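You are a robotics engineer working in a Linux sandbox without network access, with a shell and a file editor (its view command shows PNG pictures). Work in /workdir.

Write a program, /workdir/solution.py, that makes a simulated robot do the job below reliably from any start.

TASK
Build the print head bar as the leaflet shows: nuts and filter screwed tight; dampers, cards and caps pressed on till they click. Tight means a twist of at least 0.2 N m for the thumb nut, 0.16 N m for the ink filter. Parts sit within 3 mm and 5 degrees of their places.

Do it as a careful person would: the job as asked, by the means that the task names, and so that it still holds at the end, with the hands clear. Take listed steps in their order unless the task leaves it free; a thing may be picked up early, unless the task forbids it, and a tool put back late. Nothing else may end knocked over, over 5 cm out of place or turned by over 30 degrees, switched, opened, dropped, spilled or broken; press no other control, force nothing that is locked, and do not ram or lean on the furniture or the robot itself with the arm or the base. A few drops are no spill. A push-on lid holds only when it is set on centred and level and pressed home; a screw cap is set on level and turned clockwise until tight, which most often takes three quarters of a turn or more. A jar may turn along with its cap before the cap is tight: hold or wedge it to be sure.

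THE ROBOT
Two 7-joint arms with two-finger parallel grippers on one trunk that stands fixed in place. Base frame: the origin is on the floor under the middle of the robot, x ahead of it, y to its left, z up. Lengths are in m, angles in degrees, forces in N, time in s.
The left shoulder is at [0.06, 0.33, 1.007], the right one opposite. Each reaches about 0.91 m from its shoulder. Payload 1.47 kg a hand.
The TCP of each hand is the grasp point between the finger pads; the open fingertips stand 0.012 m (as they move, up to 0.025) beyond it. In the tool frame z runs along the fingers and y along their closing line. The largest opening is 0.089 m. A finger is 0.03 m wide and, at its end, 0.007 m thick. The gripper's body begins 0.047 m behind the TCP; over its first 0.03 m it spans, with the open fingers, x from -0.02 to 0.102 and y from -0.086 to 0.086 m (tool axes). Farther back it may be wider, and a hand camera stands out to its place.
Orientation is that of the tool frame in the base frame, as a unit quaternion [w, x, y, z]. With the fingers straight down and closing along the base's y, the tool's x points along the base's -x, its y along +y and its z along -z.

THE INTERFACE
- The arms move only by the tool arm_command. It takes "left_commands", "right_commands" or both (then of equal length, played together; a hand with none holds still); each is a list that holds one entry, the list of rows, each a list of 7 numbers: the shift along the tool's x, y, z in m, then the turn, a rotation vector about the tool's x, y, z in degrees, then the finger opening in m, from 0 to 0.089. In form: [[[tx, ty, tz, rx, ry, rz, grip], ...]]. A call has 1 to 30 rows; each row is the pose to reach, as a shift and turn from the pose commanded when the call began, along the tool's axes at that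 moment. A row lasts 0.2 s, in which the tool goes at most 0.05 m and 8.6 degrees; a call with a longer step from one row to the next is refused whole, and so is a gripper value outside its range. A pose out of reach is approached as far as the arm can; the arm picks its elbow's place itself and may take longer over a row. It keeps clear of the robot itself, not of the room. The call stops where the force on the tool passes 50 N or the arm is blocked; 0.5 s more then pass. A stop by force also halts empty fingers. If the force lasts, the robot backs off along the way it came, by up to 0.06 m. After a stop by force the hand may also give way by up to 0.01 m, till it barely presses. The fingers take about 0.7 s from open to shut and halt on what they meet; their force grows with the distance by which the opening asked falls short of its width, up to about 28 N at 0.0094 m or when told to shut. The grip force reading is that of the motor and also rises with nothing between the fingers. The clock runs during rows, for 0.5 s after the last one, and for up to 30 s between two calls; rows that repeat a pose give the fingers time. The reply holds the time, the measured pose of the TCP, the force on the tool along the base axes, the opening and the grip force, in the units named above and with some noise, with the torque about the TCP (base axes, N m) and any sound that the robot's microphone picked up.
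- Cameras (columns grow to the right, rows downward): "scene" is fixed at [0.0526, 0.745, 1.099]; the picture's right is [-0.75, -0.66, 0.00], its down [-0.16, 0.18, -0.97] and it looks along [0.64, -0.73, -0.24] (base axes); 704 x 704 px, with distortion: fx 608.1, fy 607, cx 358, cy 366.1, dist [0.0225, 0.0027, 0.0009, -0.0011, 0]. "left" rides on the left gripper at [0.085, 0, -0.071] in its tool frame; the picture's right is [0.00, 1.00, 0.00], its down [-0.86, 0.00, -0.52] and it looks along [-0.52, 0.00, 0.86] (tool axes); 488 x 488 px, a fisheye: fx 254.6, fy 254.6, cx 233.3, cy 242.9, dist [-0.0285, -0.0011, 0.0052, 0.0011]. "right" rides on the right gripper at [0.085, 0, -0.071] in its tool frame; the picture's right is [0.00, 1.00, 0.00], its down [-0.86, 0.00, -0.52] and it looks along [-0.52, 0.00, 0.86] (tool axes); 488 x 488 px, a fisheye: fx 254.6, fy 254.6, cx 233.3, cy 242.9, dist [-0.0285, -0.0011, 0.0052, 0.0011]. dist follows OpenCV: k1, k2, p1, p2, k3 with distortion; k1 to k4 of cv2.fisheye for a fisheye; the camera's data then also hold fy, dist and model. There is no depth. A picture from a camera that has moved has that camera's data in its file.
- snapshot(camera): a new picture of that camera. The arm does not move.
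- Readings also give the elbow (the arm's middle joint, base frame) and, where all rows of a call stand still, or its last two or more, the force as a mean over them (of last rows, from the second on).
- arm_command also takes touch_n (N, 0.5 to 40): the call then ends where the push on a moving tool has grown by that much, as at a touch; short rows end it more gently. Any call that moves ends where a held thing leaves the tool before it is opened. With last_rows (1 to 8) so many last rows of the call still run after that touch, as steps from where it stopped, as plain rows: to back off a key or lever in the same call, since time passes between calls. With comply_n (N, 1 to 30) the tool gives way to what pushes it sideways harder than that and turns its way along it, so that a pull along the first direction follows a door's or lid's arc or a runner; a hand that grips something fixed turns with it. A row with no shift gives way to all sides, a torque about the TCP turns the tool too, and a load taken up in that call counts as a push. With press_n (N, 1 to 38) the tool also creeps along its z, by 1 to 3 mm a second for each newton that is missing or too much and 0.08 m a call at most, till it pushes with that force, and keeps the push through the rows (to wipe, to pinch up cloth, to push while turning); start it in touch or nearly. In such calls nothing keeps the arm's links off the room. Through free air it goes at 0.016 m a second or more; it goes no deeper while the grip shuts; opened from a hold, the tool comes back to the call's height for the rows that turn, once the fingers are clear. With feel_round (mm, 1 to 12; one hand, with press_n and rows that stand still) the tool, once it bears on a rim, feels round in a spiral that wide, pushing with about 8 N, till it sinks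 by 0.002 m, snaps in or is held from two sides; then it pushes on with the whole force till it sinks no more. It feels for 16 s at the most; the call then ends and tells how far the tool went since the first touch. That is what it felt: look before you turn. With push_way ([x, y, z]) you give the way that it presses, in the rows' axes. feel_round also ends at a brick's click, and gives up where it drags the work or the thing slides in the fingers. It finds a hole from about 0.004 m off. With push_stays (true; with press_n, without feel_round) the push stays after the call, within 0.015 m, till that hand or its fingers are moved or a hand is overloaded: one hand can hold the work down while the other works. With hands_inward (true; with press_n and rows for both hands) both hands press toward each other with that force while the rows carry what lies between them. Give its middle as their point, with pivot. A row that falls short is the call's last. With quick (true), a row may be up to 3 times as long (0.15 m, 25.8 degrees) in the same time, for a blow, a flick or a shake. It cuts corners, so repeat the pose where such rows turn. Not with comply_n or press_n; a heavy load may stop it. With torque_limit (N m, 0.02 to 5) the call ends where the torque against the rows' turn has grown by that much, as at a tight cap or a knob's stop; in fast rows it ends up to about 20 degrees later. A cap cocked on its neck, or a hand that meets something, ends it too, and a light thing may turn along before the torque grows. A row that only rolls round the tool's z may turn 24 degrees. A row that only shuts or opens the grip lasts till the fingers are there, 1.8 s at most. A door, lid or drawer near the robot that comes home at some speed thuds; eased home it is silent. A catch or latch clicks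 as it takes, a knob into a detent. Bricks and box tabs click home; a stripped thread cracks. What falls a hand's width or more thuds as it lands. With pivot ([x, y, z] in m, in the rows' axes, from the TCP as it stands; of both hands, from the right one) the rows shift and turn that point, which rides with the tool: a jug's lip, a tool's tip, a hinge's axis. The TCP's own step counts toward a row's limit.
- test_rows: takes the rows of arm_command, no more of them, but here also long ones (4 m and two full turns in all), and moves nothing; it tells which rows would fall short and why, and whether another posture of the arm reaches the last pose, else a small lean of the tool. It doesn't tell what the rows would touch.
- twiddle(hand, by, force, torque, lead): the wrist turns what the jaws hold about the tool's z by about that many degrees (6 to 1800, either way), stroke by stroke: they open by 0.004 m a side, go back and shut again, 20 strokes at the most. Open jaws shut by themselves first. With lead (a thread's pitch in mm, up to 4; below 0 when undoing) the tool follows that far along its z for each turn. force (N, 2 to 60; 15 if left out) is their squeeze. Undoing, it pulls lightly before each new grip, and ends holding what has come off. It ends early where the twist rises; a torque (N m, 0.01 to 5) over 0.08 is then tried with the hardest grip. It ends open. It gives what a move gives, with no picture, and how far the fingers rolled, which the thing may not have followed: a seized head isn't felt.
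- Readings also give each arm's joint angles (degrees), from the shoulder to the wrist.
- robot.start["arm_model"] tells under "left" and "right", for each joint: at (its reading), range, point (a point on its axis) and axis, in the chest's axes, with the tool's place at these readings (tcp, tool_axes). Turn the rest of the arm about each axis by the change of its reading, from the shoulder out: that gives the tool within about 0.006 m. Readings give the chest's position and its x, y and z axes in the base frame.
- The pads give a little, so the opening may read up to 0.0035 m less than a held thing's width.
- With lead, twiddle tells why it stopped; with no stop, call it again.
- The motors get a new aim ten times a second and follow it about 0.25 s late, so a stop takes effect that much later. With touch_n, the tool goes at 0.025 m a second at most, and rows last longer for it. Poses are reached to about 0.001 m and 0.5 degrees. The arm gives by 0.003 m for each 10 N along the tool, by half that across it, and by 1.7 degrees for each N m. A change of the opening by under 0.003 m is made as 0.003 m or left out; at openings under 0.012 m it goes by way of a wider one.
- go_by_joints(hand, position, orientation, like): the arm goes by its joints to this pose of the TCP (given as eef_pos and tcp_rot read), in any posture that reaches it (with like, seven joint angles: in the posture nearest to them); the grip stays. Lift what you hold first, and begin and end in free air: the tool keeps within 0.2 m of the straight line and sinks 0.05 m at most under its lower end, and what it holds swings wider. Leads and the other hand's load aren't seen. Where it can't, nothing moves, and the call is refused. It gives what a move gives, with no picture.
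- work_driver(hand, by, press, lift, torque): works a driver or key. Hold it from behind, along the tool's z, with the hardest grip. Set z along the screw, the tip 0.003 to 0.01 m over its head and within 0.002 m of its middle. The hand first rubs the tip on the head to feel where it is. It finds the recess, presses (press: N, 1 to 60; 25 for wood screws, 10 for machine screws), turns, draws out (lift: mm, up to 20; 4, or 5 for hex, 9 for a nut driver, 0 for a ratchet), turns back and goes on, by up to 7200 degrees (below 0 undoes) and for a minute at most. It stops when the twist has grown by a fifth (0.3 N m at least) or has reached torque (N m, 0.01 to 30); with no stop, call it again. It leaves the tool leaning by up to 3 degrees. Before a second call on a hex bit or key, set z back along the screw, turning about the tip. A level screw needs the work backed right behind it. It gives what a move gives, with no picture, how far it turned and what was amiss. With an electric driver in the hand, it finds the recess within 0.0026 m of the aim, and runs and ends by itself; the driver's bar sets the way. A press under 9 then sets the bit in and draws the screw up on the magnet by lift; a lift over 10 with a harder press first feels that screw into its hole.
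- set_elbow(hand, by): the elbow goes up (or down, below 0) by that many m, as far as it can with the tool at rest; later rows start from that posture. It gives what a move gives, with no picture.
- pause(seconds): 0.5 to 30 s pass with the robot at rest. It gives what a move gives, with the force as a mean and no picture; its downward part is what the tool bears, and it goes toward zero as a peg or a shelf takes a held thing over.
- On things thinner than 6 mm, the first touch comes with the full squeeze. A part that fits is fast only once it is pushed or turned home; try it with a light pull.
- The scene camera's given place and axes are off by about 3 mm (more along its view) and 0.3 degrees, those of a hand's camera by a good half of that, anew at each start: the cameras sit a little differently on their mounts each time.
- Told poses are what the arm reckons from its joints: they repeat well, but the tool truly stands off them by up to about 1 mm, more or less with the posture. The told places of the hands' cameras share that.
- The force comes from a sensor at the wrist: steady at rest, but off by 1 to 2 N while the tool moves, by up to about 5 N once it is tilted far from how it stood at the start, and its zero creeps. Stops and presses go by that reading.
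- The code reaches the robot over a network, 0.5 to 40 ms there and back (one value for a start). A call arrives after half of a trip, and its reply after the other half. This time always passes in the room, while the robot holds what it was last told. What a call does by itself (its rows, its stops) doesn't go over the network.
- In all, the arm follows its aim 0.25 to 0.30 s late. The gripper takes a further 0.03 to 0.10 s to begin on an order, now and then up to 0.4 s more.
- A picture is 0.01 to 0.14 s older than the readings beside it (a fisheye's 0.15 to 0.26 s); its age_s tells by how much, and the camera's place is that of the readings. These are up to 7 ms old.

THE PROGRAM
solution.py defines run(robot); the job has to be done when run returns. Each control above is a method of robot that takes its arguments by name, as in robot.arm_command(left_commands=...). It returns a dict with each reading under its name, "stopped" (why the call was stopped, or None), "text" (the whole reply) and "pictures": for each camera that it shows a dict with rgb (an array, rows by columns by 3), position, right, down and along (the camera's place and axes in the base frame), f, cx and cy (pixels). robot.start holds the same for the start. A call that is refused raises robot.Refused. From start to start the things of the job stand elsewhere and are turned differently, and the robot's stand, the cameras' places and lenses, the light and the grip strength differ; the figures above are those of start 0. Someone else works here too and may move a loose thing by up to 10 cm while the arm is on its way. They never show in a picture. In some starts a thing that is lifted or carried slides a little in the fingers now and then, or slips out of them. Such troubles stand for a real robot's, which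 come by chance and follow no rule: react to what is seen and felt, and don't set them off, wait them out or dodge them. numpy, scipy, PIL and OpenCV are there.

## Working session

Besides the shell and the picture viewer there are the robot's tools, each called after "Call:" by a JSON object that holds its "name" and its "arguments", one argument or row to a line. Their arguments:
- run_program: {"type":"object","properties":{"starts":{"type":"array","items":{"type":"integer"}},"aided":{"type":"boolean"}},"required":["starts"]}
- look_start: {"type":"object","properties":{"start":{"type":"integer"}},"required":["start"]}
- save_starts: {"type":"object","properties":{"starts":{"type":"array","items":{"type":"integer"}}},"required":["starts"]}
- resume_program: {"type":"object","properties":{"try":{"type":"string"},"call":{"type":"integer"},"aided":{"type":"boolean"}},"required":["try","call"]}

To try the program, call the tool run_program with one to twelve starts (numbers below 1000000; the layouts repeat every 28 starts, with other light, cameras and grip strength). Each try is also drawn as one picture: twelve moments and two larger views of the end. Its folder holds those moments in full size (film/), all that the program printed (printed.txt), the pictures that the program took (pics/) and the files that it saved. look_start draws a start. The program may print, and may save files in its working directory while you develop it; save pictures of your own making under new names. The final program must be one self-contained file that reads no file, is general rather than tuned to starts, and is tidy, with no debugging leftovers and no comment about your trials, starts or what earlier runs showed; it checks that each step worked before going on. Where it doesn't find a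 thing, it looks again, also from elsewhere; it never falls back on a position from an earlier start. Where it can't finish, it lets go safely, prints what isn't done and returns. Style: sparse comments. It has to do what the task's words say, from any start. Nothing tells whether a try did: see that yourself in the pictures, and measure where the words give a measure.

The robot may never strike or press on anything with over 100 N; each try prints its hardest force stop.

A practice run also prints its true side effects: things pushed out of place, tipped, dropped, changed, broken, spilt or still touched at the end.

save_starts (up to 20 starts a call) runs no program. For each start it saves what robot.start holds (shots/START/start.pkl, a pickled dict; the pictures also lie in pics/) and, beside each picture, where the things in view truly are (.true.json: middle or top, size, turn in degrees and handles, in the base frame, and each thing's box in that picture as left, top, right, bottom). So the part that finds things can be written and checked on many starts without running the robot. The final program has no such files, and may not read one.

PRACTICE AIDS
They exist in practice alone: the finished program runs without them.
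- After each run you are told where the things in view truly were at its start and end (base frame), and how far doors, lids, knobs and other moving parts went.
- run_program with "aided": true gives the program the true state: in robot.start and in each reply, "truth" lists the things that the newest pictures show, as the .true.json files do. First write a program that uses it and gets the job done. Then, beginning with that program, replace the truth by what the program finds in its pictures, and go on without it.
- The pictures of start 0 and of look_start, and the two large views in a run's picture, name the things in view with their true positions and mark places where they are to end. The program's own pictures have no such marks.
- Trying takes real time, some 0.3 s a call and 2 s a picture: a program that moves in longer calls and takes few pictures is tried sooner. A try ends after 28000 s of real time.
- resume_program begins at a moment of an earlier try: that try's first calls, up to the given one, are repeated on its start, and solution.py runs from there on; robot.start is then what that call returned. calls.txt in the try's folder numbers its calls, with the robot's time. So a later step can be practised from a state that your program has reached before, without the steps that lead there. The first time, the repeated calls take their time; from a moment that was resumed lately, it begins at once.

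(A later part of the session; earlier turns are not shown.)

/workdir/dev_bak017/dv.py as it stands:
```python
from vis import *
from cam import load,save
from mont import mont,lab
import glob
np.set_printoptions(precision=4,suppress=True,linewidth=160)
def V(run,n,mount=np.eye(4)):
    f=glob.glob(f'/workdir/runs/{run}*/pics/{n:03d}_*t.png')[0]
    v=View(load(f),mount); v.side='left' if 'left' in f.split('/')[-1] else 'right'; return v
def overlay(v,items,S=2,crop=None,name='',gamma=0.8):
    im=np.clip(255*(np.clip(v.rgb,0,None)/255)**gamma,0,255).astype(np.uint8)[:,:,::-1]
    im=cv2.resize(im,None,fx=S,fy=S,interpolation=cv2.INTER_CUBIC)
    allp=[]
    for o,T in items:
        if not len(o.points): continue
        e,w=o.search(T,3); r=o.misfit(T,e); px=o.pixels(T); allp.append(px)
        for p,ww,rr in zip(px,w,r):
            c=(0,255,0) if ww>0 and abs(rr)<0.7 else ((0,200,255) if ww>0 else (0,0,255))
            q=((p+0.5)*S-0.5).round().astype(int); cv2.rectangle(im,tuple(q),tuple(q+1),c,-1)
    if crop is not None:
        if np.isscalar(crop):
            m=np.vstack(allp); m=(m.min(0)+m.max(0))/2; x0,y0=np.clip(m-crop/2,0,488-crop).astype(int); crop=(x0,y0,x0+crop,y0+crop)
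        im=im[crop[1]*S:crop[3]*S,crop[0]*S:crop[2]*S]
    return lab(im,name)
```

```bash
cd /workdir/dev; sed -n 1,340p job.py
```

```text
from arm import *  #local


# ---------------------------------------------------------------- grasps

REACH = 0.632
HOVER = 0.04


class Grasp:
    """How a part is held from its top: the hand leans by `lean`, the part's axis lies `shift` toward the camera."""

    def __init__(self, kind, lean=0, shift=0.0):
        self.kind, self.lean, self.shift = kind, lean, shift
        over_flange = (kind is HEAD) * max(0.0, 0.015 * np.sin(np.radians(lean)) - 0.0045)
        self.hand = (pose((-shift, 0, kind.grip + over_flange), attitude(0, lean))
                     @ pose((0, 0, -fingertip(kind.width))))

    def on(self, T, heading):
        """The tool's pose on a part, turned as near to `heading` as the part's shape allows."""
        by = heading - yaw_of(T)
        return T @ flat(0, 0, 0, by if self.kind.round else 180 * round(by / 180)) @ self.hand


def usual_heading(arm, kind):
    return -90 * arm.sign if kind is BRIDGE else 0


def grasps(arm, kind, goal, built, upright=False):
    """The grasps with which an arm can bring a part to its goal, each with a cost."""
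    leans, shifts = range(0, 45, 5), (0, 0.003, -0.003, 0.006, -0.006, 0.009, -0.009)
    if upright:
        leans, shifts = (0,), (0,)
    elif kind is CARD:  # the back of a finger has to pass the next card
        leans, shifts = (30, 35, 40), (0.0055,)
    for lean in leans:
        for shift in shifts:
            grasp = Grasp(kind, lean, shift)
            there = grasp.on(goal, usual_heading(arm, kind))
            if max(arm.stretch(there), arm.stretch(raised(there, HOVER))) < REACH:
                tight = max(0.0, 0.002 - clearance(there, kind.width + 0.001, built))
                yield 0.02 * (1 + (kind is HEAD)) * lean + 100 * abs(shift) + 2000 * tight, grasp


def home(arm, T):
    """The tool's pose when the held part has this pose, or one that is as good."""
    kind, hand = arm.load.kind, inv(arm.load.T)
    by = (usual_heading(arm, kind) - heading_of(T @ hand) + 180) % 360 - 180
    return T @ flat(0, 0, 0, by if kind.round else 180 * round(by / 180)) @ hand


def pinches(thing):
    """Ways to hold a part that lies anyhow: (cost, tool pose, width, whether the pads lie square on it)."""
    kind, skin = thing.kind, Skin(thing.kind)
    frames = [turn('z', a) for a in range(0, 360, 20 if kind.round else 90)]
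    if kind is BRIDGE:
        frames = [turn('x', a) for a in range(0, 360, 90)]
    turns = [(thing.T[:3, :3] @ F @ attitude(0, a), True) for F in frames for a in range(0, 360, 15)]
    turns += [(attitude(heading, lean), False) for heading in range(-90, 91, 15) for lean in (0, 20, 35)]
    middle = apply(thing.T, skin.middle)
    for R, square in turns:
        if R[2, 2] > -0.62 or R[2, 0] < -0.35 or abs(heading_of(R)) > 150:
            continue
        q = (apply(thing.T, skin.dense) - middle) @ R
        q = q[(np.abs(q[:, [0, 2]]) < 0.07).all(1)]
        sides = np.full((2, 141, 141), -1.0)
        for side, sign in zip(sides, (1, -1)):
            np.maximum.at(side, tuple(np.rint(q[:, [0, 2]].T * 1000).astype(int) + 70), sign * q[:, 1])
        # what each pad meets, for every mm cell in which the middle of the fingertips may be
        sides = maximum_filter1d(np.maximum.accumulate(sides, 2), 30, 1)
        width = sides.sum(0)
        shrunk = np.roll(np.minimum(np.roll(width, 3, 0), np.roll(width, -3, 0)), 2, 1)
        firm = (width > 0.008) & (width < 0.07) & (np.roll(width, -2, 1) - shrunk < 0.0012)
        margin = distance_transform_edt(firm)
        base = 4 * (1 + R[2, 2]) + 4 * abs(R[2, 1]) + 0.005 * abs(heading_of(R))
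        for i, k in np.argwhere(firm[25:116:3, :110:2]) * (3, 2) + (25, 0):
            w = round(width[i, k], 3)
            at = np.array([(i - 70) / 1000, (sides[0, i, k] - sides[1, i, k]) / 2, (k - 70) / 1000 - fingertip(w)])
            cost = base + 0.15 * max(0, 6 - margin[i, k]) + 0.01 * abs(i - 70) + (0 if square else 6 + 60 * w)
            yield cost, pose(middle + R @ at, R), w, square


def second_grasp(thing, first, width, grasp):
    """The other hand's pose, in the part's frame, to take over a part held at `first`; None if there is no room."""
    kind, first = thing.kind, inv(thing.T) @ first
    tip = 1000 * fingertip(kind.width)
    room = [box(30, 1000 * kind.width + 44, tip - 42, tip, 'pad'),
            box(28, 1000 * kind.width + 104, tip - 80, tip - 36, 'pad'), *PALM]
    along = np.degrees(np.arctan2(-first[0, 1], first[1, 1])) * kind.round
    poses = [flat(0, 0, 0, along + a) @ grasp.hand for a in (0, 180)]
    points = apply(first, hand_points(width))
    for T in sorted(poses, key=lambda T: -T[:3, 0] @ first[:3, 2]):
        if gap(points, [(room, T)]) > 0.003:
            return T
    return None


# ---------------------------------------------------------------- the job

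HIGH = 0.95
SURVEY = (0.6, 0.27), (0.735, 0.31)
SEARCH = [(x, y) for x in (0.56, 0.73) for y in (-0.45, -0.27, -0.09, 0.09, 0.27, 0.45)]
RING = sorted([(0.0013 * (a + b % 2 / 2), 0.0012 * b, 0) for a in range(-4, 5) for b in range(-2, 3)],
              key=lambda spot: np.hypot(spot[0], 1.5 * spot[1]))


def hops(seat):
    """Offsets from the aim at which to try a part: along and across the hand in m, and a turn in degrees."""
    if seat.kind is BRIDGE:
        return RING[:7] + [(0, 0, 0.5), (0, 0, -0.5)] + RING[7:13] + [(0.005, 0, 0), (-0.005, 0, 0)]
    if seat.kind is CARD:
        return [RING[0], (0, -0.0012, 0), (0, 0.0012, 0), *RING[1:7]]
    return RING[:9 if seat.torque or seat.clicks else 19]


def tilt_of(T):
    return np.degrees(np.arccos(np.clip(T[2, 2], -1, 1)))


class Job:
    def __init__(self, robot):
        self.robot = robot
        self.arms = Arm(robot, 'left'), Arm(robot, 'right')
        self.seats, self.loose, self.racks, self.plate = leaflet(), [], [], None
        self.busy, self.lost, self.snags, self.ready = None, None, [], False

    # ------------------------------------------------------------ what is where

    def built(self):
        return [(PLATE.solids, self.plate)] + [(s.kind.solids, self.plate @ s.T) for s in self.seats if s.filled]

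    def bodies(self, but=None):
        own_rack = [(but.kind.rack, but.T)] if but and not but.stray else []
        return self.built() + self.racks + own_rack + [thing.body for thing in self.loose if thing is not but]

    def other(self, arm):
        return self.arms[arm is self.arms[0]]

    def nearer(self, y):
        return self.busy if abs(y) < 0.04 else self.arms[int(y < 0)]

    def missing(self, kind):
        return sum(s.kind is kind and not s.filled for s in self.seats) - sum(t.kind is kind for t in self.loose)

    def scan(self, view, near=None, within=0.0, expected=None):
        """Update the list of standing things from a picture."""
        kinds = [kind for kind in PARTS if any(s.kind is kind and not s.filled for s in self.seats)]
        found = [thing for kind in kinds for thing in detect(view, kind, self.built(), self.plate, near, within)]
        fresh = []
        for thing in sorted(found, key=lambda t: -t.quality):
            awaited = thing.kind is expected and np.linalg.norm(thing.at - near) < 0.008
            if thing.quality > (0.35 if awaited else 0.6) and not any(thing.overlaps(other) for other in fresh):
                fresh.append(thing)
        for old in self.loose[:]:
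            rivals = [thing for thing in fresh if thing.overlaps(old)]
            if any(old.stray or t.kind is not old.kind and t.quality < old.quality for t in rivals):
                fresh = [thing for thing in fresh if thing not in rivals]
            elif rivals:
                self.loose.remove(old)
        self.loose += fresh
        for thing in sorted(self.loose, key=lambda t: t.quality):
            if self.missing(thing.kind) < 0 and thing.quality < 0.75 and not thing.stray and thing not in fresh:
                self.loose.remove(thing)
        note('  scan:', '; '.join(f'{t.kind.name} {(t.at[:2]*1000).round(1)} {yaw_of(t.T):.0f} q{t.quality:.2f}' for t in fresh))  #dev
        mark('scan', things=[(t.kind.name, t.T) for t in fresh])  #dev
        return fresh

    def overlook(self, arm, x, y):
        """A picture from high over a place on the bench."""
        self.travel(arm, pose((min(x - 0.065, 0.70), y, 0.92), attitude(0, np.interp(x, (0.6, 0.75), (10, 20)))))
        return arm.look()

    def study(self, kind, place, radius):
        """Look at a place from three sides for a part that may lie anyhow; gives the likeliest and the pictures."""
        (x, y), arm, views = place[:2], self.nearer(place[1]), []
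        for back, heading, lean in ((0, 70, 0), (0.12, 0, 25), (0, -70, 0)):
            self.travel(arm, pose((np.clip(x - back, 0.46, 0.68), y, 0.885), attitude(heading, lean)), OPEN)
            views.append(arm.look())
        thing = locate(views, kind, self.bodies(), np.array([x, y, TABLE_Z + 0.03]), radius)
        note(f'! study {kind.name} at {x:.3f},{y:.3f} pics {_N.pics-3}:', (thing.at * 1000).round(), thing.T[:3, 2].round(2), f'q{thing.quality:.2f}', np.round(thing.parts, 2))  #dev
        mark('study', 3, things=[(kind.name, thing.T)], bodies=self.bodies(), place=(x, y, radius))  #dev
        return thing, views

    def search(self, kind, near):
        """Look over the bench, beginning at `near`, till no part of this kind is missing."""
        for place in [near[:2]] + sorted(SEARCH, key=lambda spot: np.linalg.norm(spot - near[:2])):
            thing, views = self.study(kind, place, 0.13)
            middle = apply(thing.T, Skin(kind).middle)
            if thing.quality > 0.25 and middle[0] < 0.86 and np.linalg.norm(middle[:2] - place) > 0.04:
                thing, views = self.study(kind, middle, 0.04)
            standing = tilt_of(thing.T) < 8 and abs(thing.at[2] - TABLE_Z - kind.lift) < 0.003
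            if thing.quality < 0.45:
                self.scan(views[1])
            elif standing:
                self.loose.append(Thing(kind, flat(*thing.at[:2], TABLE_Z + kind.lift, yaw_of(thing.T))))
            else:
                self.loose.append(thing)
            if self.missing(kind) <= 0:
                return

    def find_plate(self, arm):
        for y in (0, 0.08, -0.08):
            view = self.overlook(arm, 0.70, y)
            for found in detect(view, PLATE, [], most=1):
                plate, shown = fit([view], PLATE.solids, found.T, [], (5, 5, 0.3, 0, 0, 1), reaches=(8, 5, 3, 2))
                note('find plate', ps(plate), shown)  #dev
                if shown > 0.3:
                    self.plate = plate
                    return
        raise Setback('the base plate is not in sight')

    def get_ready(self):
        """Find the plate, measure how each hand's camera sits, and look over the bench."""
        for arm in self.arms[::-1]:
            arm.swing_to(pose((0.60, 0.33 * arm.sign, 0.96), attitude(0, 20)))
        self.find_plate(self.arms[1])
        for arm in self.arms[::-1]:
            views = []
            for x, y, z, heading, lean, opening in ((0.63, 0, 0.90, 0, 20, OPEN), (0.66, 0.05, 0.88, -60, 15, 0.04),
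                                                    (0.66, -0.02, 0.88, 60, 10, 0.065)):
                self.travel(arm, pose((x, y * arm.sign, z), attitude(heading * arm.sign, lean)), opening)
                views.append(arm.look())
            arm.mount, self.plate, shown = calibrate(views, self.plate)
            note('calibrated', ds(arm.mount), ps(self.plate), shown)  #dev
            self.scan(views[0])
            for x, y in SURVEY:
                self.scan(self.overlook(arm, x, y * arm.sign))
        self.ready = True

    # ------------------------------------------------------------ moving about

    @staticmethod
    def rest(arm):
        return pose((0.58, 0.40 * arm.sign, 0.96), attitude(0, 15))

    @staticmethod
    def unwind(arm):
        """Go up and back to free air, and there into the usual posture."""
        x, y, z = arm.tool[:3, 3]
        free = pose((min(x, 0.6), y, max(z, HIGH)), arm.tool[:3, :3])
        arm.move(raised(arm.tool, free[2, 3] - z), free, step=0.025)
        rot = attitude(usual_heading(arm, arm.load and arm.load.kind), 10)
        if not arm.swing_to(pose(free[:3, 3], rot)):
            arm.move(pose((0.52, 0.3 * arm.sign, free[2, 3]), rot), step=0.025)
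            arm.swing_to(pose((0.6, 0.3 * arm.sign, free[2, 3]), rot))

    def travel(self, arm, goal, grip=None):
        """Go to a pose over whatever stands between, with the other arm out of the way."""
        if self.busy not in (None, arm):
            self.travel(self.busy, self.rest(self.busy))
        self.busy = arm
        if arm.wound:
            note('! wound', arm.joints)  #dev
            self.unwind(arm)
        load = apply(arm.load.T, arm.load.kind.corners) if arm.load else np.zeros((1, 3))
        points, reach = np.vstack([hand_points(0.03), load]), max(0.05, np.abs(load).max() + 0.02)
        for _ in range(2):
            line, top = np.linspace(arm.tool[:2, 3], goal[:2, 3], 40), TABLE_Z + 0.056
            for solids, T in self.bodies() if self.plate is not None else []:
                corners = apply(T, np.vstack([s.corners for s in solids]))
                top = max(top, corners[np.linalg.norm(corners[:, None, :2] - line, axis=2).min(1) < reach, 2]
                          .max(initial=0))
            path = [raised(T, max(0.0, top + 0.013 - apply(T, points)[:, 2].min())) for T in (arm.tool, goal)]
            if abs(heading_of(arm.tool) - heading_of(goal)) > 150:
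                path.insert(1, pose((path[0][:3, 3] + path[1][:3, 3]) / 2 + 0.01 * UP, attitude(0, 15)))
            if path[0][2, 3] > arm.tool[2, 3] + 0.002:
                arm.move(path[0], step=0.02, settle=0)
            arm.move(*path[1:], step=0.025 if arm.load else 0.04, grip=grip)
            if arm.is_at(path[-1]):
                break
            note("! short", np.round(apart(arm.tool, path[-1]), 3))  #dev
            self.unwind(arm)
        else:
            raise Setback(f'the {arm.side} arm does not get there')
        if path[-1][2, 3] > goal[2, 3] + 0.002 and arm.move(goal, step=0.005, touch_n=10):
            arm.rise(0.02)
            self.snags.append(goal)
            raise Setback(f'the {arm.side} hand met something on its way down')

    # ------------------------------------------------------------ picking up

    def hazard(self, here, opening, others):
        """The cost of a pick pose for the little room that it leaves, and for having failed there before."""
        if clearance(here, opening, [BENCH]) < 0:
            return np.inf
        snags = sum(np.linalg.norm((here - T)[:2, 3]) < 0.012 and apart(here, T)[1] < 25 for T in self.snags)
        room = clearance(here, opening, others)
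        return 1000 * max(0.0, 0.004 - room) + 10 * (room < 0) + 3 * snags

    def plan(self, arm, thing, goal, upright=False):
        """The best grasp from the top that reaches both the thing and its goal: (cost, grasp, pick pose)."""
        kind, best = thing.kind, (np.inf, None, None)
        others, usual = self.bodies(but=thing), usual_heading(arm, kind)
        for base, grasp in grasps(arm, kind, goal, self.built(), upright):
            for heading in range(-75, 76, 15) if kind.round else (usual,):
                here, cost = grasp.on(thing.T, heading), base + 0.01 * abs(heading - usual)
                if cost < best[0] and arm.stretch(here) < REACH and here[2, 2] < -0.62:
                    cost += self.hazard(here, kind.width + 2 * kind.play, others)
                    best = min(best, (cost, grasp, here), key=lambda plan: plan[0])
        return best

    @staticmethod
    def lookout(arm, thing, here):
        """A pose near a grasp from which the camera sees the whole thing aslant, out of the glare."""
        rot = attitude(0, 0) if thing.kind is BRIDGE else here[:3, :3]
        T = pose((*here[:2, 3], TABLE_Z + 0.105), rot)
        ahead = unit(rot[:, 0] * (1, 1, 0))
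        offset = ahead @ ((T @ MOUNT)[:3, 3] - thing.at)
        beyond = pose(ahead * max(0.0, 0.07 - offset)) @ T
        return beyond if offset > 0.05 and arm.stretch(beyond) < REACH else pose(-ahead * (0.075 + offset)) @ T

    def sight(self, arm, thing):
        """Look for a thing where it was last seen and around there."""
        view = arm.look()
        self.loose.remove(thing)
        same = [t for t in self.scan(view, thing.at, 0.12, thing.kind) if t.kind is thing.kind]
        if not same:
            self.lost = thing.at
            raise Setback(f'the {thing.kind.name} is not where it was')
        return min(same, key=lambda t: np.linalg.norm(t.at - thing.at))

    def take(self, arm, thing, here, width, play):
        """Close the jaws on a thing at this pose and lift it."""
        kind, way = thing.kind, way_in(here)
        top = (apply(thing.T, kind.corners) @ way).max() - (apply(here, hand_points(width)) @ way).min()
        self.travel(arm, pose(way * (min(top, 0.04) + 0.008)) @ here, min(OPEN, width + 2 * play))
        met = arm.move(here, step=0.003, touch_n=6)
        before = arm.tool
        note('tool off', ds(inv(here) @ arm.tool))  #dev
        if not met:
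            arm.jaws(0)
        if met or abs(arm.opening + 0.0005 - width) > (0.006 if thing.stray else 0.003):
            arm.jaws(width + 2 * play)
            arm.rise(HOVER)
            self.snags += [here] * met
            if thing.stray:
                self.loose.remove(thing)
                self.lost = apply(thing.T, Skin(kind).middle)
            raise Setback(f'the fingers met something beside the {kind.name}' if met else f'the jaws missed the {kind.name}')
        held = inv(before) @ thing.T
```

```bash
cd /workdir/dev; sed -n 341,680p job.py
```

```text
        held[1, 3] = (inv(here) @ thing.T)[1, 3]
        self.loose.remove(thing)
        if kind.rack and not thing.stray:
            self.racks.append((kind.rack, thing.T))
        arm.hold(kind, held, min(width - 0.005, 0.7 * width))
        if arm.move(raised(arm.tool, 0.02), step=0.004, settle=0, **dict(touch_n=12) if thing.stray else {}):
            arm.release(play)
            arm.rise(HOVER)
            self.lost = thing.at
            raise Setback(f'the {kind.name} is stuck')

    def pick(self, arm, thing, goal, upright=False):
        """Take a standing thing, after a close look."""
        kind = thing.kind
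        for attempt in range(4):
            cost, grasp, here = self.plan(arm, thing, goal, upright)
            if grasp is None:
                raise Setback(f'the {kind.name} is out of reach')
            note('plan', round(cost, 2), grasp.lean, grasp.shift, ps(here), round(heading_of(here)), round(arm.stretch(here), 3))  #dev
            lookout = self.lookout(arm, thing, here)
            distance, angle = apart(arm.tool, lookout)
            if attempt and distance < 0.025 and angle < 35:
                break
            self.travel(arm, lookout, kind.width + 2 * kind.play)
            thing = self.sight(arm, thing)
        thing.T = here @ inv(grasp.hand)
        self.take(arm, thing, here, kind.width, kind.play)

    # ------------------------------------------------------------ setting down

    def free_spot(self, kind, rot=None):
        """A pose for a part on a clear place in front of the plate, which both arms reach."""
        rot = turn('z', 90 * (kind is BRIDGE)) if rot is None else rot
        points = Skin(kind).points @ rot.T
        foot = -points.mean(0) * (1, 1, 0) + UP * (TABLE_Z - (kind.corners @ rot[2]).min())
        spots = [foot + (x, y, 0) for x in (0.55, 0.525) for y in (0, 0.03, -0.03, 0.06, -0.06, 0.09, -0.09)]
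        return pose(max(spots, key=lambda at: min(0.04, gap(points + at, self.bodies()))), rot)

    def set_down(self, arm, goal):
        """Lower the held part on the bench and let it go."""
        kind = arm.load.kind
        self.travel(arm, raised(goal, 0.012))
        arm.move(raised(goal, -0.008), step=0.0012, touch_n=3)
        T = arm.part
        arm.release(0.005)
        arm.rise(0.035)
        if tilt_of(T) < 5 and not kind.rack:
            self.loose.append(Thing(kind, flat(*T[:2, 3], TABLE_Z, yaw_of(T))))
        else:
            self.lost = apply(T, Skin(kind).middle)

    def put_aside(self, arm):
        """Lay the held part on a clear place, turned as it happens to be."""
        level = attitude(0, np.clip(np.degrees(np.arcsin(arm.tool[2, 0])), 0, 40))
        if tilt_of(pose(rot=level) @ arm.load.T) < 20:
            self.set_down(arm, home(arm, self.free_spot(arm.load.kind)))
        else:
            level = turn('z', usual_heading(arm, arm.load.kind)) @ level
            self.set_down(arm, self.free_spot(arm.load.kind, level @ arm.load.T[:3, :3]) @ inv(arm.load.T))

    # ------------------------------------------------------------ parts that have fallen

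    def hand_over(self, giver, taker, second):
        """Pass the held part to the other hand, which takes it at the pose `second` in the part's frame."""
        kind, relative = giver.load.kind, giver.load.T @ second
        across = giver.sign * unit(relative[:3, 2] - UP)
        up = np.array([0.2, 0, -1]) - relative[:3, 2]
        ahead = unit(np.cross(across, up))
        pair = np.array([ahead, across, np.cross(ahead, across)])
        aside = pose((0, 0.09 * giver.sign, 0))
        self.unwind(giver)
        for forward, swing in ((5, 0), (25, 0), (-10, 0), (45, 0), (10, 25), (10, -25)):
            first = pose(rot=turn('z', swing) @ turn('y', -forward) @ pair)
            first[:3, 3] = (0.55, 0, 0.90 + 0.5 * kind.half.max()) - (first @ relative)[:3, 3]
            before = first @ relative @ pose((0, 0, -0.05))
            if taker.swing_to(inv(aside) @ before) and giver.swing_to(aside @ first):
                giver.move(first, step=0.02)
                taker.move(before, step=0.02, grip=kind.width + 0.016)
                if giver.is_at(first) and taker.is_at(before):
                    break
                taker.move(inv(aside) @ before)
                giver.move(aside @ first, step=0.02)
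        else:
            raise Setback('the hands cannot meet')
        giver.look(); taker.look()  #dev
        if not taker.move(giver.part @ second, step=0.003, touch_n=6):
            taker.look()  #dev
            taker.jaws(0)
        if abs(taker.opening + 0.0005 - kind.width) > 0.003:
            taker.jaws(kind.width + 0.016)
            taker.move(before, inv(aside) @ before, step=0.015)
            raise Setback(f'the {taker.side} hand missed the {kind.name}')
        giver.release(0.005)
        taker.hold(kind, inv(second), 0.7 * kind.width)
        back = giver.tool @ pose((0, 0, -0.05))
        giver.move(back, aside @ back, step=0.01)

    def rescue(self, thing, seat):
        """Take up a part that has fallen: into its seat if it cannot stand, else upright on a clear place."""
        kind, arm = thing.kind, self.nearer(thing.at[1])
        goal = self.plate @ seat.T if kind.rack else self.free_spot(kind)
        cost, grasp, here = self.plan(arm, thing, goal)
        if cost < 10 and tilt_of(thing.T) < 45:
            note('! direct', round(cost, 2), grasp.lean, grasp.shift)  #dev
            thing.T = here @ inv(grasp.hand)
            self.take(arm, thing, here, kind.width, kind.play)
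        else:
            taker, best, others = self.other(arm), (np.inf,), self.bodies(but=thing)
            nozzles = [(HEAD.shape[-1:], thing.T)] * (kind is HEAD)
            grasp = min(grasps(taker, kind, goal, self.built()), key=lambda option: option[0])[1]
            for cost, here, width, square in sorted(pinches(thing), key=lambda option: option[0]):
                if cost < best[0] and arm.stretch(here) < REACH:
                    cost += self.hazard(here, width + 0.008, others) + 20 * (clearance(here, width, nozzles) < 0.002)
                    if cost < best[0]:
                        second = second_grasp(thing, here, width, grasp) if square else None
                        cost += 5 * (second is None)
                        best = min(best, (cost, here, width, second), key=lambda plan: plan[0])
            if best[0] == np.inf:
                raise Setback(f'the {kind.name} lies out of reach')
            cost, here, width, second = best
            note('! pinch', round(cost, 2), width, 'second', second is not None, ps(here), round(heading_of(here)))  #dev
            self.take(arm, thing, here, width, 0.004)
            if second is None:
                return self.put_aside(arm)
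            try:
                self.hand_over(arm, taker, second)
            finally:
                self.part_hands()
            arm = taker
        if kind.rack:
            self.inspect(arm)
            self.insert(arm, seat)
        else:
            self.set_down(arm, home(arm, goal))

    def part_hands(self):
        """After work with both hands: the empty one to its rest, the other into the usual posture."""
        idle, self.busy = sorted(self.arms, key=lambda arm: bool(arm.load))
        idle.swing_to(self.rest(idle))
        self.unwind(self.busy)

    def inspect(self, arm):
        """Measure with both cameras how the part sits in the fingers."""
        kind, other = arm.load.kind, self.other(arm)
        self.travel(arm, pose((0.55, 0, 0.88 + 0.1 * (kind is BRIDGE)), attitude(45 * arm.sign, 0)))
        middle = apply(arm.part, Skin(kind).middle)
        near = pose(middle + (0, -0.11 * arm.sign, -0.005), attitude(90 * arm.sign, 55))
        far = pose((0, -0.08 * arm.sign, 0.03)) @ near
        other.move(far, near, step=0.03, grip=0.02)
        views = [arm.look(), other.look()]
        other.move(far, self.rest(other))
        thing = locate(views, kind, [views[0].hand, *self.bodies()], middle, 0.02, arm.part)
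        note('! inspect', ds(inv(arm.part) @ thing.T), round(thing.quality, 2), np.round(thing.parts, 2))  #dev
        mark('study', 2, things=[(kind.name, thing.T)], bodies=[views[0].hand, *self.bodies()], guess=arm.part)  #dev
        if thing.quality > 0.35:
            seen, held = inv(arm.tool) @ thing.T, arm.load.T
            z = unit(seen[:3, 2] * (1, 0, 1))
            rot = np.array([np.cross(held[:3, 1], z), held[:3, 1], z]).T
            arm.load.T = pose(apply(seen, Skin(kind).middle) * (1, 0, 1) - rot @ Skin(kind).middle, rot)

    # ------------------------------------------------------------ putting in

    def aim(self, arm, seat):
        """Go over the seat and look at the plate; gives the tool's pose when the part is home."""
        kind = seat.kind
        for _ in range(2):
            self.travel(arm, raised(home(arm, self.plate @ seat.T), max(0.024, seat.rim + 0.008)))
            plate, shown = fit([arm.look()], PLATE.solids, self.plate, [(kind.solids, arm.part), *self.built()[1:]],
                               (2, 2, 0.3, 0, 0, 0.5), seat.T[:3, 3], (8, 5, 3, 2))
            note('plate', ds(inv(self.plate @ seat.T) @ plate @ seat.T), shown)  #dev
            mark('aim', things=[(kind.name, arm.part), (PLATE.name, plate)])  #dev
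            if shown > 0.4:
                self.plate = plate
                break
            self.find_plate(arm)
        return home(arm, self.plate @ seat.T)

    @staticmethod
    def press(arm, zero):
        """Press straight down, step by step, till the part clicks or the force is too much."""
        start, asked = arm.tool[:3, 3], np.zeros(3)
        outward = unit((start - SHOULDER[arm.side]) * (1, 1, 0))
        for _ in range(12):
            force = arm.force - zero
            on_rim = arm.load.kind is CARD and start[2] - arm.tool[2, 3] < 0.0008
            if arm.clicked or force[2] > (11.5 if on_rim else 22):
                break
            shift = 0.00006 * force * (1, 1, 0) - 0.003 * UP - 0.0004 * outward
            arm.nudge(shift, 2)
            asked += shift
        note('pressed', arm.clicked, (arm.force - zero).round(1), ((arm.tool[:3, 3] - start) * 1000).round(1))  #dev
        arm.nudge(arm.tool[:3, 3] - start - asked, 4)
        return arm.clicked

    def beside(self, seat):
        """The way in which a finger has to keep off the neighbouring card, if there is one."""
        return -self.plate[:3, 1] * (seat.kind is CARD and any(s.filled for s in self.seats if s.kind is CARD))

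    def feel_in(self, arm, seat):
        """Lower the part at spots round the aim till it goes in, and press it home if it is one that clicks."""
        goal = self.aim(arm, seat)
        ahead, height = flat(*(goal @ arm.load.T)[:3, 3], heading_of(goal)), 0.0
        zero, arm.clicked = arm.force, False
        save_state(self, arm, seat, goal)  #dev
        clear = pose(0.001 * self.beside(seat)) @ raised(goal, seat.rim + 0.004)
        arm.move(raised(clear, arm.tool[2, 3] - clear[2, 3]), settle=0)
        arm.move(clear, step=0.004, settle=0, touch_n=6)
        for a, b, c in hops(seat):
            there = ahead @ flat(a, b, 0, c) @ inv(ahead) @ goal
            over = raised(there, max(seat.rim, height) + 0.004)
            arm.move(raised(arm.tool, max(0.0, over[2, 3] - arm.tool[2, 3])), over, step=0.004, settle=0)
            arm.move(raised(there, -0.004), step=0.0012, touch_n=6)
            height = arm.tool[2, 3] - goal[2, 3]
            note('hop', round(a * 1000, 1), round(b * 1000, 1), 'height', round(height * 1000, 1), 'at', (apply(inv(ahead), arm.part[:3, 3])[:2] * 1000).round(1))  #dev
            if height < seat.entry and (not seat.clicks or self.press(arm, zero)):
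                return True
            if not -0.002 < height < seat.rim + 0.008:
                break
        arm.rise(0.025)
        return False

    def screw(self, arm, seat):
        """Twist the part till it is tight; the jaws end open."""
        start, sunk, arm.load = arm.tool[:3, 3], 0.0, None
        arm.nudge(-0.001 * UP)
        for _ in range(5):
            reply = arm.read(self.robot.twiddle(hand=arm.side, by=1800, force=20, torque=seat.torque, lead=1.0))
            arm.grip = arm.opening
            if 'rose to the torque' in reply['text']:
                return True
            sunk = min(sunk + 0.003, seat.entry - 0.003)
            arm.move(pose(start - sunk * UP, arm.tool[:3, :3]), step=0.003)
        return False

    def looks_seated(self, view, seat):
        T = self.plate @ seat.T
        found, shown = fit([view], seat.kind.solids, T, self.built(), (1, 1, 2, 0, 0, 0))
        alike = likeness(view, seat.kind.solids, found, self.built())
        note('seated', ds(inv(T) @ found), round(shown, 2), round(alike, 2))  #dev
        return shown > 0.3 and alike > 0.3 and apart(T, found)[0] < 0.003

    def insert(self, arm, seat):
        kind = seat.kind
        if not self.feel_in(arm, seat):
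            self.inspect(arm)
            goal = home(arm, self.plate @ seat.T)
            if (arm.stretch(goal) > REACH + 0.008 or clearance(goal, kind.width, self.built()) < -0.001
                    or not self.feel_in(arm, seat)):
                raise Setback(f'the {kind.name} does not go in')
        note('final height', round((arm.part[2, 3] - (self.plate @ seat.T)[2, 3]) * 1000, 1))  #dev
        if seat.torque:
            seat.fast = self.screw(arm, seat)
        elif self.beside(seat).any():
            arm.load, arm.grip = None, arm.opening + 0.003
            arm.nudge(0.0011 * self.beside(seat))
        else:
            arm.release(min(kind.play, 0.003))
        arm.rise(0.035)
        seat.filled = (self.looks_seated(arm.look(), seat) and seat.fast) or seat.clicks
        mark('left', things=[(kind.name, self.plate @ seat.T)])  #dev
        if seat.torque:
            self.unwind(arm)
        if not seat.filled:
            self.lost = (self.plate @ seat.T)[:3, 3]
            raise Setback(f'the {kind.name} does not seem to sit in its place')

    def sits(self, thing, seat):
        off = inv(self.plate @ seat.T) @ thing.T
        return seat.fast and np.linalg.norm(off[:3, 3]) < 0.003 and tilt_of(off) < 6

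    def fill(self, seat):
        """One go at a seat: it ends filled, or a part is nearer to being ready for it."""
        begin(self, seat)  #dev
        kind, goal, upright = seat.kind, self.plate @ seat.T, bool(seat.torque)
        for arm in self.arms:
            if arm.load:
                self.put_aside(arm)
        if self.lost is not None or not any(t.kind is kind for t in self.loose):
            near, self.lost = goal[:3, 3] if self.lost is None else self.lost, None
            self.search(kind, near)
        things = [t for t in self.loose if t.kind is kind]
        if not things:
            raise Setback(f'no {kind.name} is in sight')
        thing = min(things, key=lambda t: np.linalg.norm(t.at - goal[:3, 3]) - t.stray)
        if self.sits(thing, seat):
            self.loose.remove(thing)
            seat.filled = True
        elif thing.stray:
            self.rescue(thing, seat)
        else:
            nearer = self.nearer(thing.at[1])
            costs = {arm: self.plan(arm, thing, goal, upright)[0] + (arm is not nearer) for arm in self.arms}
            arm = min(costs, key=costs.get)
            if costs[arm] < 10 or kind.rack:
                self.pick(arm, thing, goal, upright)
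                self.insert(arm, seat)
            else:
                spot = self.free_spot(kind)
                self.pick(nearer, thing, spot)
                self.set_down(nearer, home(nearer, spot))

    def persist(self, step, done, tries):
        """Repeat a step till `done()` holds; tells whether it does."""
        for _ in range(tries):
            if done():
                break
            try:
                step()
            except (Setback, self.robot.Refused) as trouble:
                note('SETBACK', trouble)  #dev
                print('Setback:', trouble)
                self.lost = getattr(trouble, 'place', self.lost)
        return done()

    def clear_off(self, arm):
        if arm.load:
            self.put_aside(arm)
        self.travel(arm, self.rest(arm), OPEN)

    def work(self):
        if self.persist(self.get_ready, lambda: self.ready, 3):
            for seat in self.seats:
                if not self.persist(lambda: self.fill(seat), lambda: seat.filled, 12):
                    break
        for arm in sorted(self.arms, key=lambda arm: arm is not self.busy):
            self.persist(lambda: self.clear_off(arm), lambda: not arm.load and arm.is_at(self.rest(arm)), 3)
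        left = [seat.kind.name for seat in self.seats if not seat.filled]
        print('Not fitted: ' + ', '.join(left) if left else 'The print head bar is built.')


def run(robot):
    Job(robot).work()
```

```bash
cd /workdir/dev; cat devtools.py devmain.py build.py hkd.py lo.py sm.py lg.sh sh.py; nproc; free -g | head -2; ls /workdir/runs | tail -30
```

```text
import pickle, time, os
np.set_printoptions(precision=2, suppress=True, linewidth=200)
_log = open('log.txt', 'w', buffering=1)
_views = []
class _N: calls = 0; pics = 0; clock = 0
def note(*a): print(*a, file=_log)
def _extra(r):
    keys = ('clock', 'left_', 'right_', 'chest', 'left joints', 'right joints')
    return ' | '.join(l for l in r['text'].split('\n') if not l.startswith(keys))
def trace(arm, r):
    T = arm.tool
    _N.clock = r.get('clock', 0)
    note(f"    [{_N.calls}] t={_N.clock} {arm.side[0]} p={(T[:3,3]*1000).round(1)} F={arm.force} M={r[arm.side+'_wrist_torque']} w={arm.opening*1000:.1f} g={r[arm.side+'_gripper_force']} j={np.round(r[arm.side+'_joint angles']).astype(int)}", r['stopped'] or '', _extra(r))
def keep(arm, view):
    _views.append(dict(n=_N.pics, call=_N.calls, side=arm.side, mount=arm.mount.copy(), opening=arm.opening, told=arm.told.copy()))
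    note(f'    [{_N.calls}] picture {_N.pics}')
    _N.pics += 1
    pickle.dump(_views, open('views.pkl', 'wb'))
class Counted:
    def __init__(s, robot): s._r = robot; s.start = robot.start; s.Refused = robot.Refused
    def __getattr__(s, k):
        f = getattr(s._r, k)
        def g(**kw):
            _N.calls += 1
            return f(**kw)
        return g
def ps(T): return f'{(T[:3,3]*1000).round(1)} yaw {yaw_of(T):.1f} tilt {np.degrees(np.arccos(min(1,abs(T[2,2])))):.1f}'
def ds(T): v = untwist(T); return f'{(v[:3]*1000).round(2)} {np.degrees(v[3:]).round(1)}'
def mark(view_tag, n=1, **kw):
    if 'bodies' in kw: kw['bodies'] = [([(s.corners, s.colour) for s in solids], T) for solids, T in kw['bodies']]
    for k, v in enumerate(_views[-n:]): v.setdefault('marks', []).append((view_tag, dict(kw, n=n) if k == 0 else dict(things=kw['things'])))
    pickle.dump(_views, open('views.pkl', 'wb'))
KINDS = {k.name: k for k in PARTS}
class _Stop(Exception): pass
def _state(job):
    return dict(plate=job.plate, loose=[(t.kind.name, t.T, t.quality, t.stray) for t in job.loose], filled=[s.filled for s in job.seats],
                racks=[([k.name for k in PARTS if k.rack == r][0], T) for r, T in job.racks], lost=job.lost,
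                loads=[a.load and (a.load.kind.name, a.load.T, a.span) for a in job.arms],
                arms=[(a.mount, a.skew, a.grip) for a in job.arms], busy=job.busy.side if job.busy else None)
_states = {}
def save_state(job, arm=None, seat=None, goal=None):
    _states[_N.calls] = dict(_state(job), side=arm and arm.side, seat=seat and _SEATS.index(seat), goal=goal)
    pickle.dump(_states, open('states.pkl', 'wb')); note(f'  STATE {_N.calls}')
def begin(job, seat):
    k = _SEATS.index(seat)
    note(f'==== seat {k} {seat.kind.name} t={_N.clock}'); save_state(job)
    if k >= CTL.get('until', 99) or _N.clock > CTL.get('limit', 3500): raise _Stop
def work_on(job, only):
    for k in only:
        seat = job.seats[k]
        job.persist(lambda: job.fill(seat), lambda: seat.filled, CTL.get('tries', 8))
def run(robot):
    global _SEATS
    robot = Counted(robot)
    job = Job(robot); _SEATS = list(job.seats); st = None
    try:
        if 'resume' in CTL:
            import glob
            folder, call = CTL['resume']
            st = pickle.load(open(glob.glob(f'/workdir/runs/{folder}*')[0] + '/states.pkl', 'rb'))[call]
            _N.calls = call
            job.plate = st['plate']; job.loose = [Thing(KINDS[n], *r) for n, *r in st['loose']]
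            job.racks = [(KINDS[n].rack, T) for n, T in st.get('racks', [])]; job.lost = st.get('lost')
            for s, f in zip(job.seats, st['filled']): s.filled = f
            for a, (m, sk, g), load in zip(job.arms, st['arms'], st.get('loads', [None] * 2)):
                a.mount, a.skew, a.grip = m, sk, g
                if load: a.hold(KINDS[load[0]], *load[1:])
                if a.side == st['busy']: job.busy = a
                a.read(robot.pause(seconds=0.5))
            job.ready = True
        else:
            job.get_ready()
        if 'hook' in CTL: globals()[CTL['hook']](job, st)
        if 'only' in CTL: work_on(job, CTL['only'])
        else: job.work()
    except _Stop: pass
    except Exception:
        import traceback; note(traceback.format_exc()); print(traceback.format_exc()[-600:])
    note('END', _N.clock); print('unfilled', [k for k, s in enumerate(job.seats) if not s.filled])
import sys,re,os
mode=sys.argv[1]; ctl=sys.argv[2] if len(sys.argv)>2 else '{}'
out=[]
files=['vis.py','world.py','stray.py','arm.py','job.py'] if mode=='final' else ['vis.py','devtools.py','world.py','stray.py','arm.py','job.py','devmain.py']+sys.argv[3:]
for f in files:
    for l in open('/workdir/dev/'+f):
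        if l.rstrip().endswith('#local'): continue
        if mode=='final' and l.rstrip().endswith('#dev'): continue
        out.append(l)
if mode!='final': out.append(f'\nCTL = {ctl}\n')
s=re.sub(r'\n{4,}','\n\n\n',''.join(out))
compile(s,'solution.py','exec')
open('/workdir/solution.py','w').write(s)
def drop_test(job, st):
    start = job.robot.start
    seed = int(np.asarray(start['pictures']['left']['rgb'], np.int64).sum()) + CTL.get('salt', 0)
    rng = np.random.default_rng(seed)
    groups = CTL['groups']; g = seed % len(groups)
    CTL['only'], drops = groups[g]; drops = list(drops)
    print('group', g, os.getcwd()[-30:])
    orig = Job.aim
    def aim(self, arm, seat):
        k = _SEATS.index(seat)
        if k in drops:
            drops.remove(k)
            goal, a, f = home(arm, self.plate @ seat.T), arm.tool, rng.uniform(*CTL.get('frac', (0, 0.95)))
            def at(f):
                T = pose((goal[:3, 3] - a[:3, 3]) * f) @ a @ twist(np.r_[0, 0, 0, untwist(inv(a) @ goal)[3:] * f])
                low = apply(T @ arm.load.T, arm.load.kind.corners)[:, 2].min()
                over = gap(apply(T @ arm.load.T, arm.load.kind.corners) * (1, 1, 0) + (0, 0, 0.76), self.built()[:1]) < 0.04
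                return raised(T, TABLE_Z + (0.095 if over else 0.072) - low)
            self.travel(arm, at(f))
            nxt = at(min(1, f + 0.03 / np.linalg.norm((goal - a)[:2, 3]))); nxt[2, 3] = arm.tool[2, 3]
            note(f'! DROP f={f:.2f} at', (arm.part[:3, 3] * 1000).round())
            load, arm.load = arm.load, None
            arm.move(nxt, step=0.011, settle=0, grip=arm.opening + 0.008)
            arm.jaws(0)
            raise Slip(load.kind, arm.tool[:3, 3])
        return orig(self, arm, seat)
    Job.aim = aim
# lo.py RUN:pic,pic..:kind[:x,y] ... : locate a stray, with overlays
from t1 import *
from stray import *
import sys
ims=[]
for a in sys.argv[1:]:
    run,ns,name,*xy=a.split(':'); G=run_views(run); V=[G(int(n)) for n in ns.split(',')]; kind=[k for k in PARTS if name in k.name][0]
    d=glob.glob(f'/workdir/runs/{run}*')[0]; st=pickle.load(open(d+'/states.pkl','rb')); s=st[max([c for c in st if c<=V[0].info['call']],default=min(st))]
    K={k.name:k for k in PARTS}; P=s['plate']
    B=[(PLATE.solids,P)]+[(q.kind.solids,P@q.T) for q,f in zip(leaflet(),s['filled']) if f]+[Thing(K[n],*r).body for n,*r in s['loose']]
    c=np.r_[np.array(xy[0].split(','),float),0.77] if xy else np.r_[np.mean([v.origin for v in V],0)[:2],0.77]
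    t=time.time(); f=locate(V,kind,B,c,0.12); print(a,f'{time.time()-t:.1f}s',(f.at*1000).round(1),'z axis',f.T[:3,2].round(2),'q',round(f.quality,2),np.round(f.parts,2))
    for v in V: ims.append(overlay(v,[(Outline(v,kind.solids,f.T,[v.hand]+B,3),f.T)],2,(0,0,488,400) if kind is BRIDGE else 150,a[4:],gamma=.7)); ims[-1]=cv2.resize(ims[-1],(360,int(360*ims[-1].shape[0]/ims[-1].shape[1])),interpolation=cv2.INTER_AREA)
mont(ims,4)
# sm.py RUN [seatfrom seatto] [-a]: one line per seat attempt; without -a only attempts with events
import sys,glob,re
ALL='-a' in sys.argv; A=[a for a in sys.argv if a!='-a']
def short(t):
    t=re.sub(r'study [a-z ]+ at \S+ pics (\d+):',r'S\1',t); t=re.sub(r'(q\S+) \[.*',r'\1',t)
    t=re.sub(r'(\d)\.(?=[\] ])',r'\1',t); t=re.sub(r'pinch (\S+) (\S+) second (.)\w+ \[.*\] yaw \S+ tilt (\S+)',r'pinch \1 w\2 \3 tilt \4',t)
    t=re.sub(r'inspect (\[.*?\] \[.*?\] \S+).*',r'insp \1',t); t=re.sub(r'(\.\d)\d+(?=[\] ])(?=[^q]*\])',r'\1',t)
    return re.sub(r' +',' ',t).replace('[ ','[').replace(' ]',']')
for d in sorted(glob.glob(f'/workdir/runs/{A[1]}*')):
    print('#',d.split('/')[-1]); line=''; call=0; side=''; out=[]
    for l in open(d+'/log.txt'):
        m=re.match(r'    \[(\d+)\]( t=\S+ (.))?',l)
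        if m:
            call=int(m[1]); side=m[3] or side
            if 'out of reach' in l and 'REACH' not in line: line+=' REACH'
            if 'fingers rolled' in l: line+=' tw'+re.search(r'rolled: (\S+)\.0',l)[1]+('T' if 'rose to the torque' in l else '')
            continue
        if l.startswith('===='):
            out.append(line); w=l.split(); line=f'{w[2]:>2} {w[-2][:4]} c{call}'
        elif l.startswith('hop'): line+=' '+l.split()[4]
        elif l.startswith('plan'): w=l.split(); line=re.sub(r' P\S*$','',line)+f' P{w[1]}/{w[2]}/{float(w[3])*1000:.0f}'
        elif l.startswith('pressed'): w=re.findall(r'-?\d+\.\d*',l); line+=f" {'snap' if 'True' in l else 'NOSNAP'}{float(w[2]):.0f}N"
        elif l.startswith('final height'): line+=f' {side}={l.split()[-1]}'
        elif l.startswith('SETBACK'): line+=f" <{re.sub('the |ink |of |driver |print |clamp |thumb |level ','',l[8:].strip())} c{call}>"
        elif l.startswith('Traceback'): line+=' CRASH'
        elif l.startswith('! '): line+=' {'+short(l[2:].strip())+'}'
    out.append(line)
    lo,hi=(int(A[2]),int(A[3])) if len(A)>2 else (0,99)
    ev=lambda o: ALL or re.search(r'[<{]|NOSNAP|REACH|CRASH|\d \d+\.\d -?\d+\.\d -?\d',o)
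    print('\n'.join(o[:420] for o in out if o.strip() and ev(o) and (not o.split()[0].isdigit() or lo<=int(o.split()[0])<=hi)))
#!/bin/bash
# lg.sh RUN FROM TO : calls FROM..TO of the log, shortened
awk -v a=$2 -v b=$3 '/^    \[/{n=substr($1,2)+0} n>=a&&n<=b' /workdir/runs/$1*/log.txt | sed -E 's/ j=\[[^]]*\]//; s/the commanded pose[^|]*//g; s/  +/ /g; s/stopped in (row [0-9]+) \([a-z]+ hand\): /\1 /g; s/the force on the tool changed by as much as was asked/TOUCH/g; s/([0-9]\.[0-9]{2})[0-9]+/\1/g' | cut -c1-${4:-300}
# sh.py RUN cols scale n[:tagindex] ... : pictures with the marked fits
from t1 import *
import sys
K={k.name:k for k in PARTS+(PLATE,)}
run,cols,S=sys.argv[1],int(sys.argv[2]),float(sys.argv[3]); G=run_views(run); ims=[]
crop=None
for a in sys.argv[4:]:
    if ',' in a: crop=tuple(map(int,a.split(','))); continue
    v=G(int(a.rstrip('-'))); items=[]
    for tag,kw in ([] if a.endswith('-') else v.info.get('marks',[])):
        B=[(K[n].solids,T) for n,T in kw['things']]
        for i,b in enumerate(B): items.append((Outline(v,*b,[v.hand]+B[:i]+B[i+1:]),b[1]))
    s=int(np.ceil(S)); im=overlay(v,items,s,crop or (0,0,488,400),'',gamma=.65)
    ims.append(lab(cv2.resize(im,None,fx=S/s,fy=S/s,interpolation=cv2.INTER_AREA),f"{a} call {v.info['call']}"))
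mont(ims,cols)
2
               total        used        free      shared  buff/cache   available
Mem:               3           0           3           0           0           3
017_start6
017_start7
017_start9
018_start11
018_start12
018_start4
018_start7
019_start13
019_start14
019_start15
019_start16
019_start17
019_start18
020_start16
021_start16
022_start16
023_start13
023_start14
023_start15
023_start16
024_start14
025_start19
025_start20
025_start21
025_start22
025_start23
025_start24
025_start25
025_start26
026_start16
```

```bash
cd /workdir/runs; for d in 0[012]*; do [ -f $d/log.txt ] || continue; n=$(grep -ci "left the tool\|leaves the tool\|slipped" $d/log.txt); [ $n -gt 0 ] && [[ $d != 025* ]] && echo $d $(grep -i "SETBACK.*slip\|left the tool" $d/log.txt | cut -c1-60 | head -3 | tr '\n' ';'); done; cat /workdir/dev/t1.py; cat /workdir/dev/pl.py
```

```text
013_start3 [115] t=172.7 l p=[674.2 67.8 859.1] F=[-0.4 0. 0.2]; [138] t=200.7 r p=[576.7 -60.3 805.9] F=[-0.1 0. -0.2];
014_start2 [121] t=217.5 r p=[523.5 -39.2 810.5] F=[ 0.2 -0.4 0.1];SETBACK the clamp bridge slipped out of the fingers;
017_start5 [169] t=301.8 r p=[690.2 -4.1 860.6] F=[-0.2 0.1 -0.2];SETBACK the clamp bridge slipped out of the fingers;
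from dv import *
from world import *
import pickle,time
def run_views(run):
    d=glob.glob(f'/workdir/runs/{run}*')[0]
    info=pickle.load(open(d+'/views.pkl','rb'))
    fs=[f for f in sorted(glob.glob(d+'/pics/*.png'),key=lambda f:int(f.split('/')[-1].split('_')[0])) if '/000_' not in f]
    if len(fs)==len(info)+1: fs=fs[1:]
    def get(n,mount=None):
        v=View(load(fs[n]),info[n]['mount'] if mount is None else mount); v.side=info[n]['side']; v.hand=(fingers(info[n]['opening']),v.tool); v.info=info[n]; return v
    return get
def ps(T): return f'{(T[:3,3]*1000).round(1)} {yaw_of(T):.1f}'
if __name__=='__main__':
    G=run_views('012')
    for base in (0,12):
        vs=[G(base+k) for k in range(3)]
        t=time.time(); f=detect(vs[0],PLATE,[vs[0].hand],most=1); print(time.time()-t,[(ps(a[0]),a[1:]) for a in f])
        t=time.time(); M,P,sh=calibrate(vs,f[0][0]); print(time.time()-t,M[:3,3]*1000,Rotation.from_matrix(M[:3,:3]).as_rotvec(degrees=True),ps(P),sh)
        for n in (0,3,4):
            v=G(base+n,M); print('view',n)
            for k in (HEAD,BRIDGE,NUT,DAMPER,CARD,BLUE_CAP,RED_CAP,SENSOR,HEATER,FILTER):
                t=time.time(); f=detect(v,k,[v.hand,(PLATE.solids,P)],P); print(' ',k.name,f'{time.time()-t:.1f}s','; '.join(ps(a[0])+' %.2f %.2f %.2f'%a[1:] for a in f if a[1]*a[2]>.2))
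# offline check of the planners on a saved state
import sys,time,pickle,builtins
builtins.note=lambda *a:None; builtins.trace=lambda *a:None
from job import *
class R:
    start=pickle.load(open('/workdir/shots/0/start.pkl','rb'))
job=Job(R); K={k.name:k for k in PARTS}
st=pickle.load(open('/workdir/runs/017_start7/states.pkl','rb'))[23]
job.plate=st['plate']; job.loose=[Thing(K[n],*r) for n,*r in st['loose']]; job.busy=job.arms[0]
np.set_printoptions(precision=1,suppress=True)
if __name__=='__main__':
  for s in job.seats:
    g=job.plate@s.T; th=min([t for t in job.loose if t.kind is s.kind],key=lambda t:np.linalg.norm(t.at-g[:3,3])); t=time.time()
    P=[job.plan(a,th,g,bool(s.torque)) for a in job.arms]
    print(s.kind.name,[(round(c,1),gr and gr.lean,gr and gr.shift, gr and round(heading_of(h))) for c,gr,h in P],f'{time.time()-t:.1f}s'); s.filled=True; job.loose.remove(th); job.racks.append((th.kind.rack,th.T))
```

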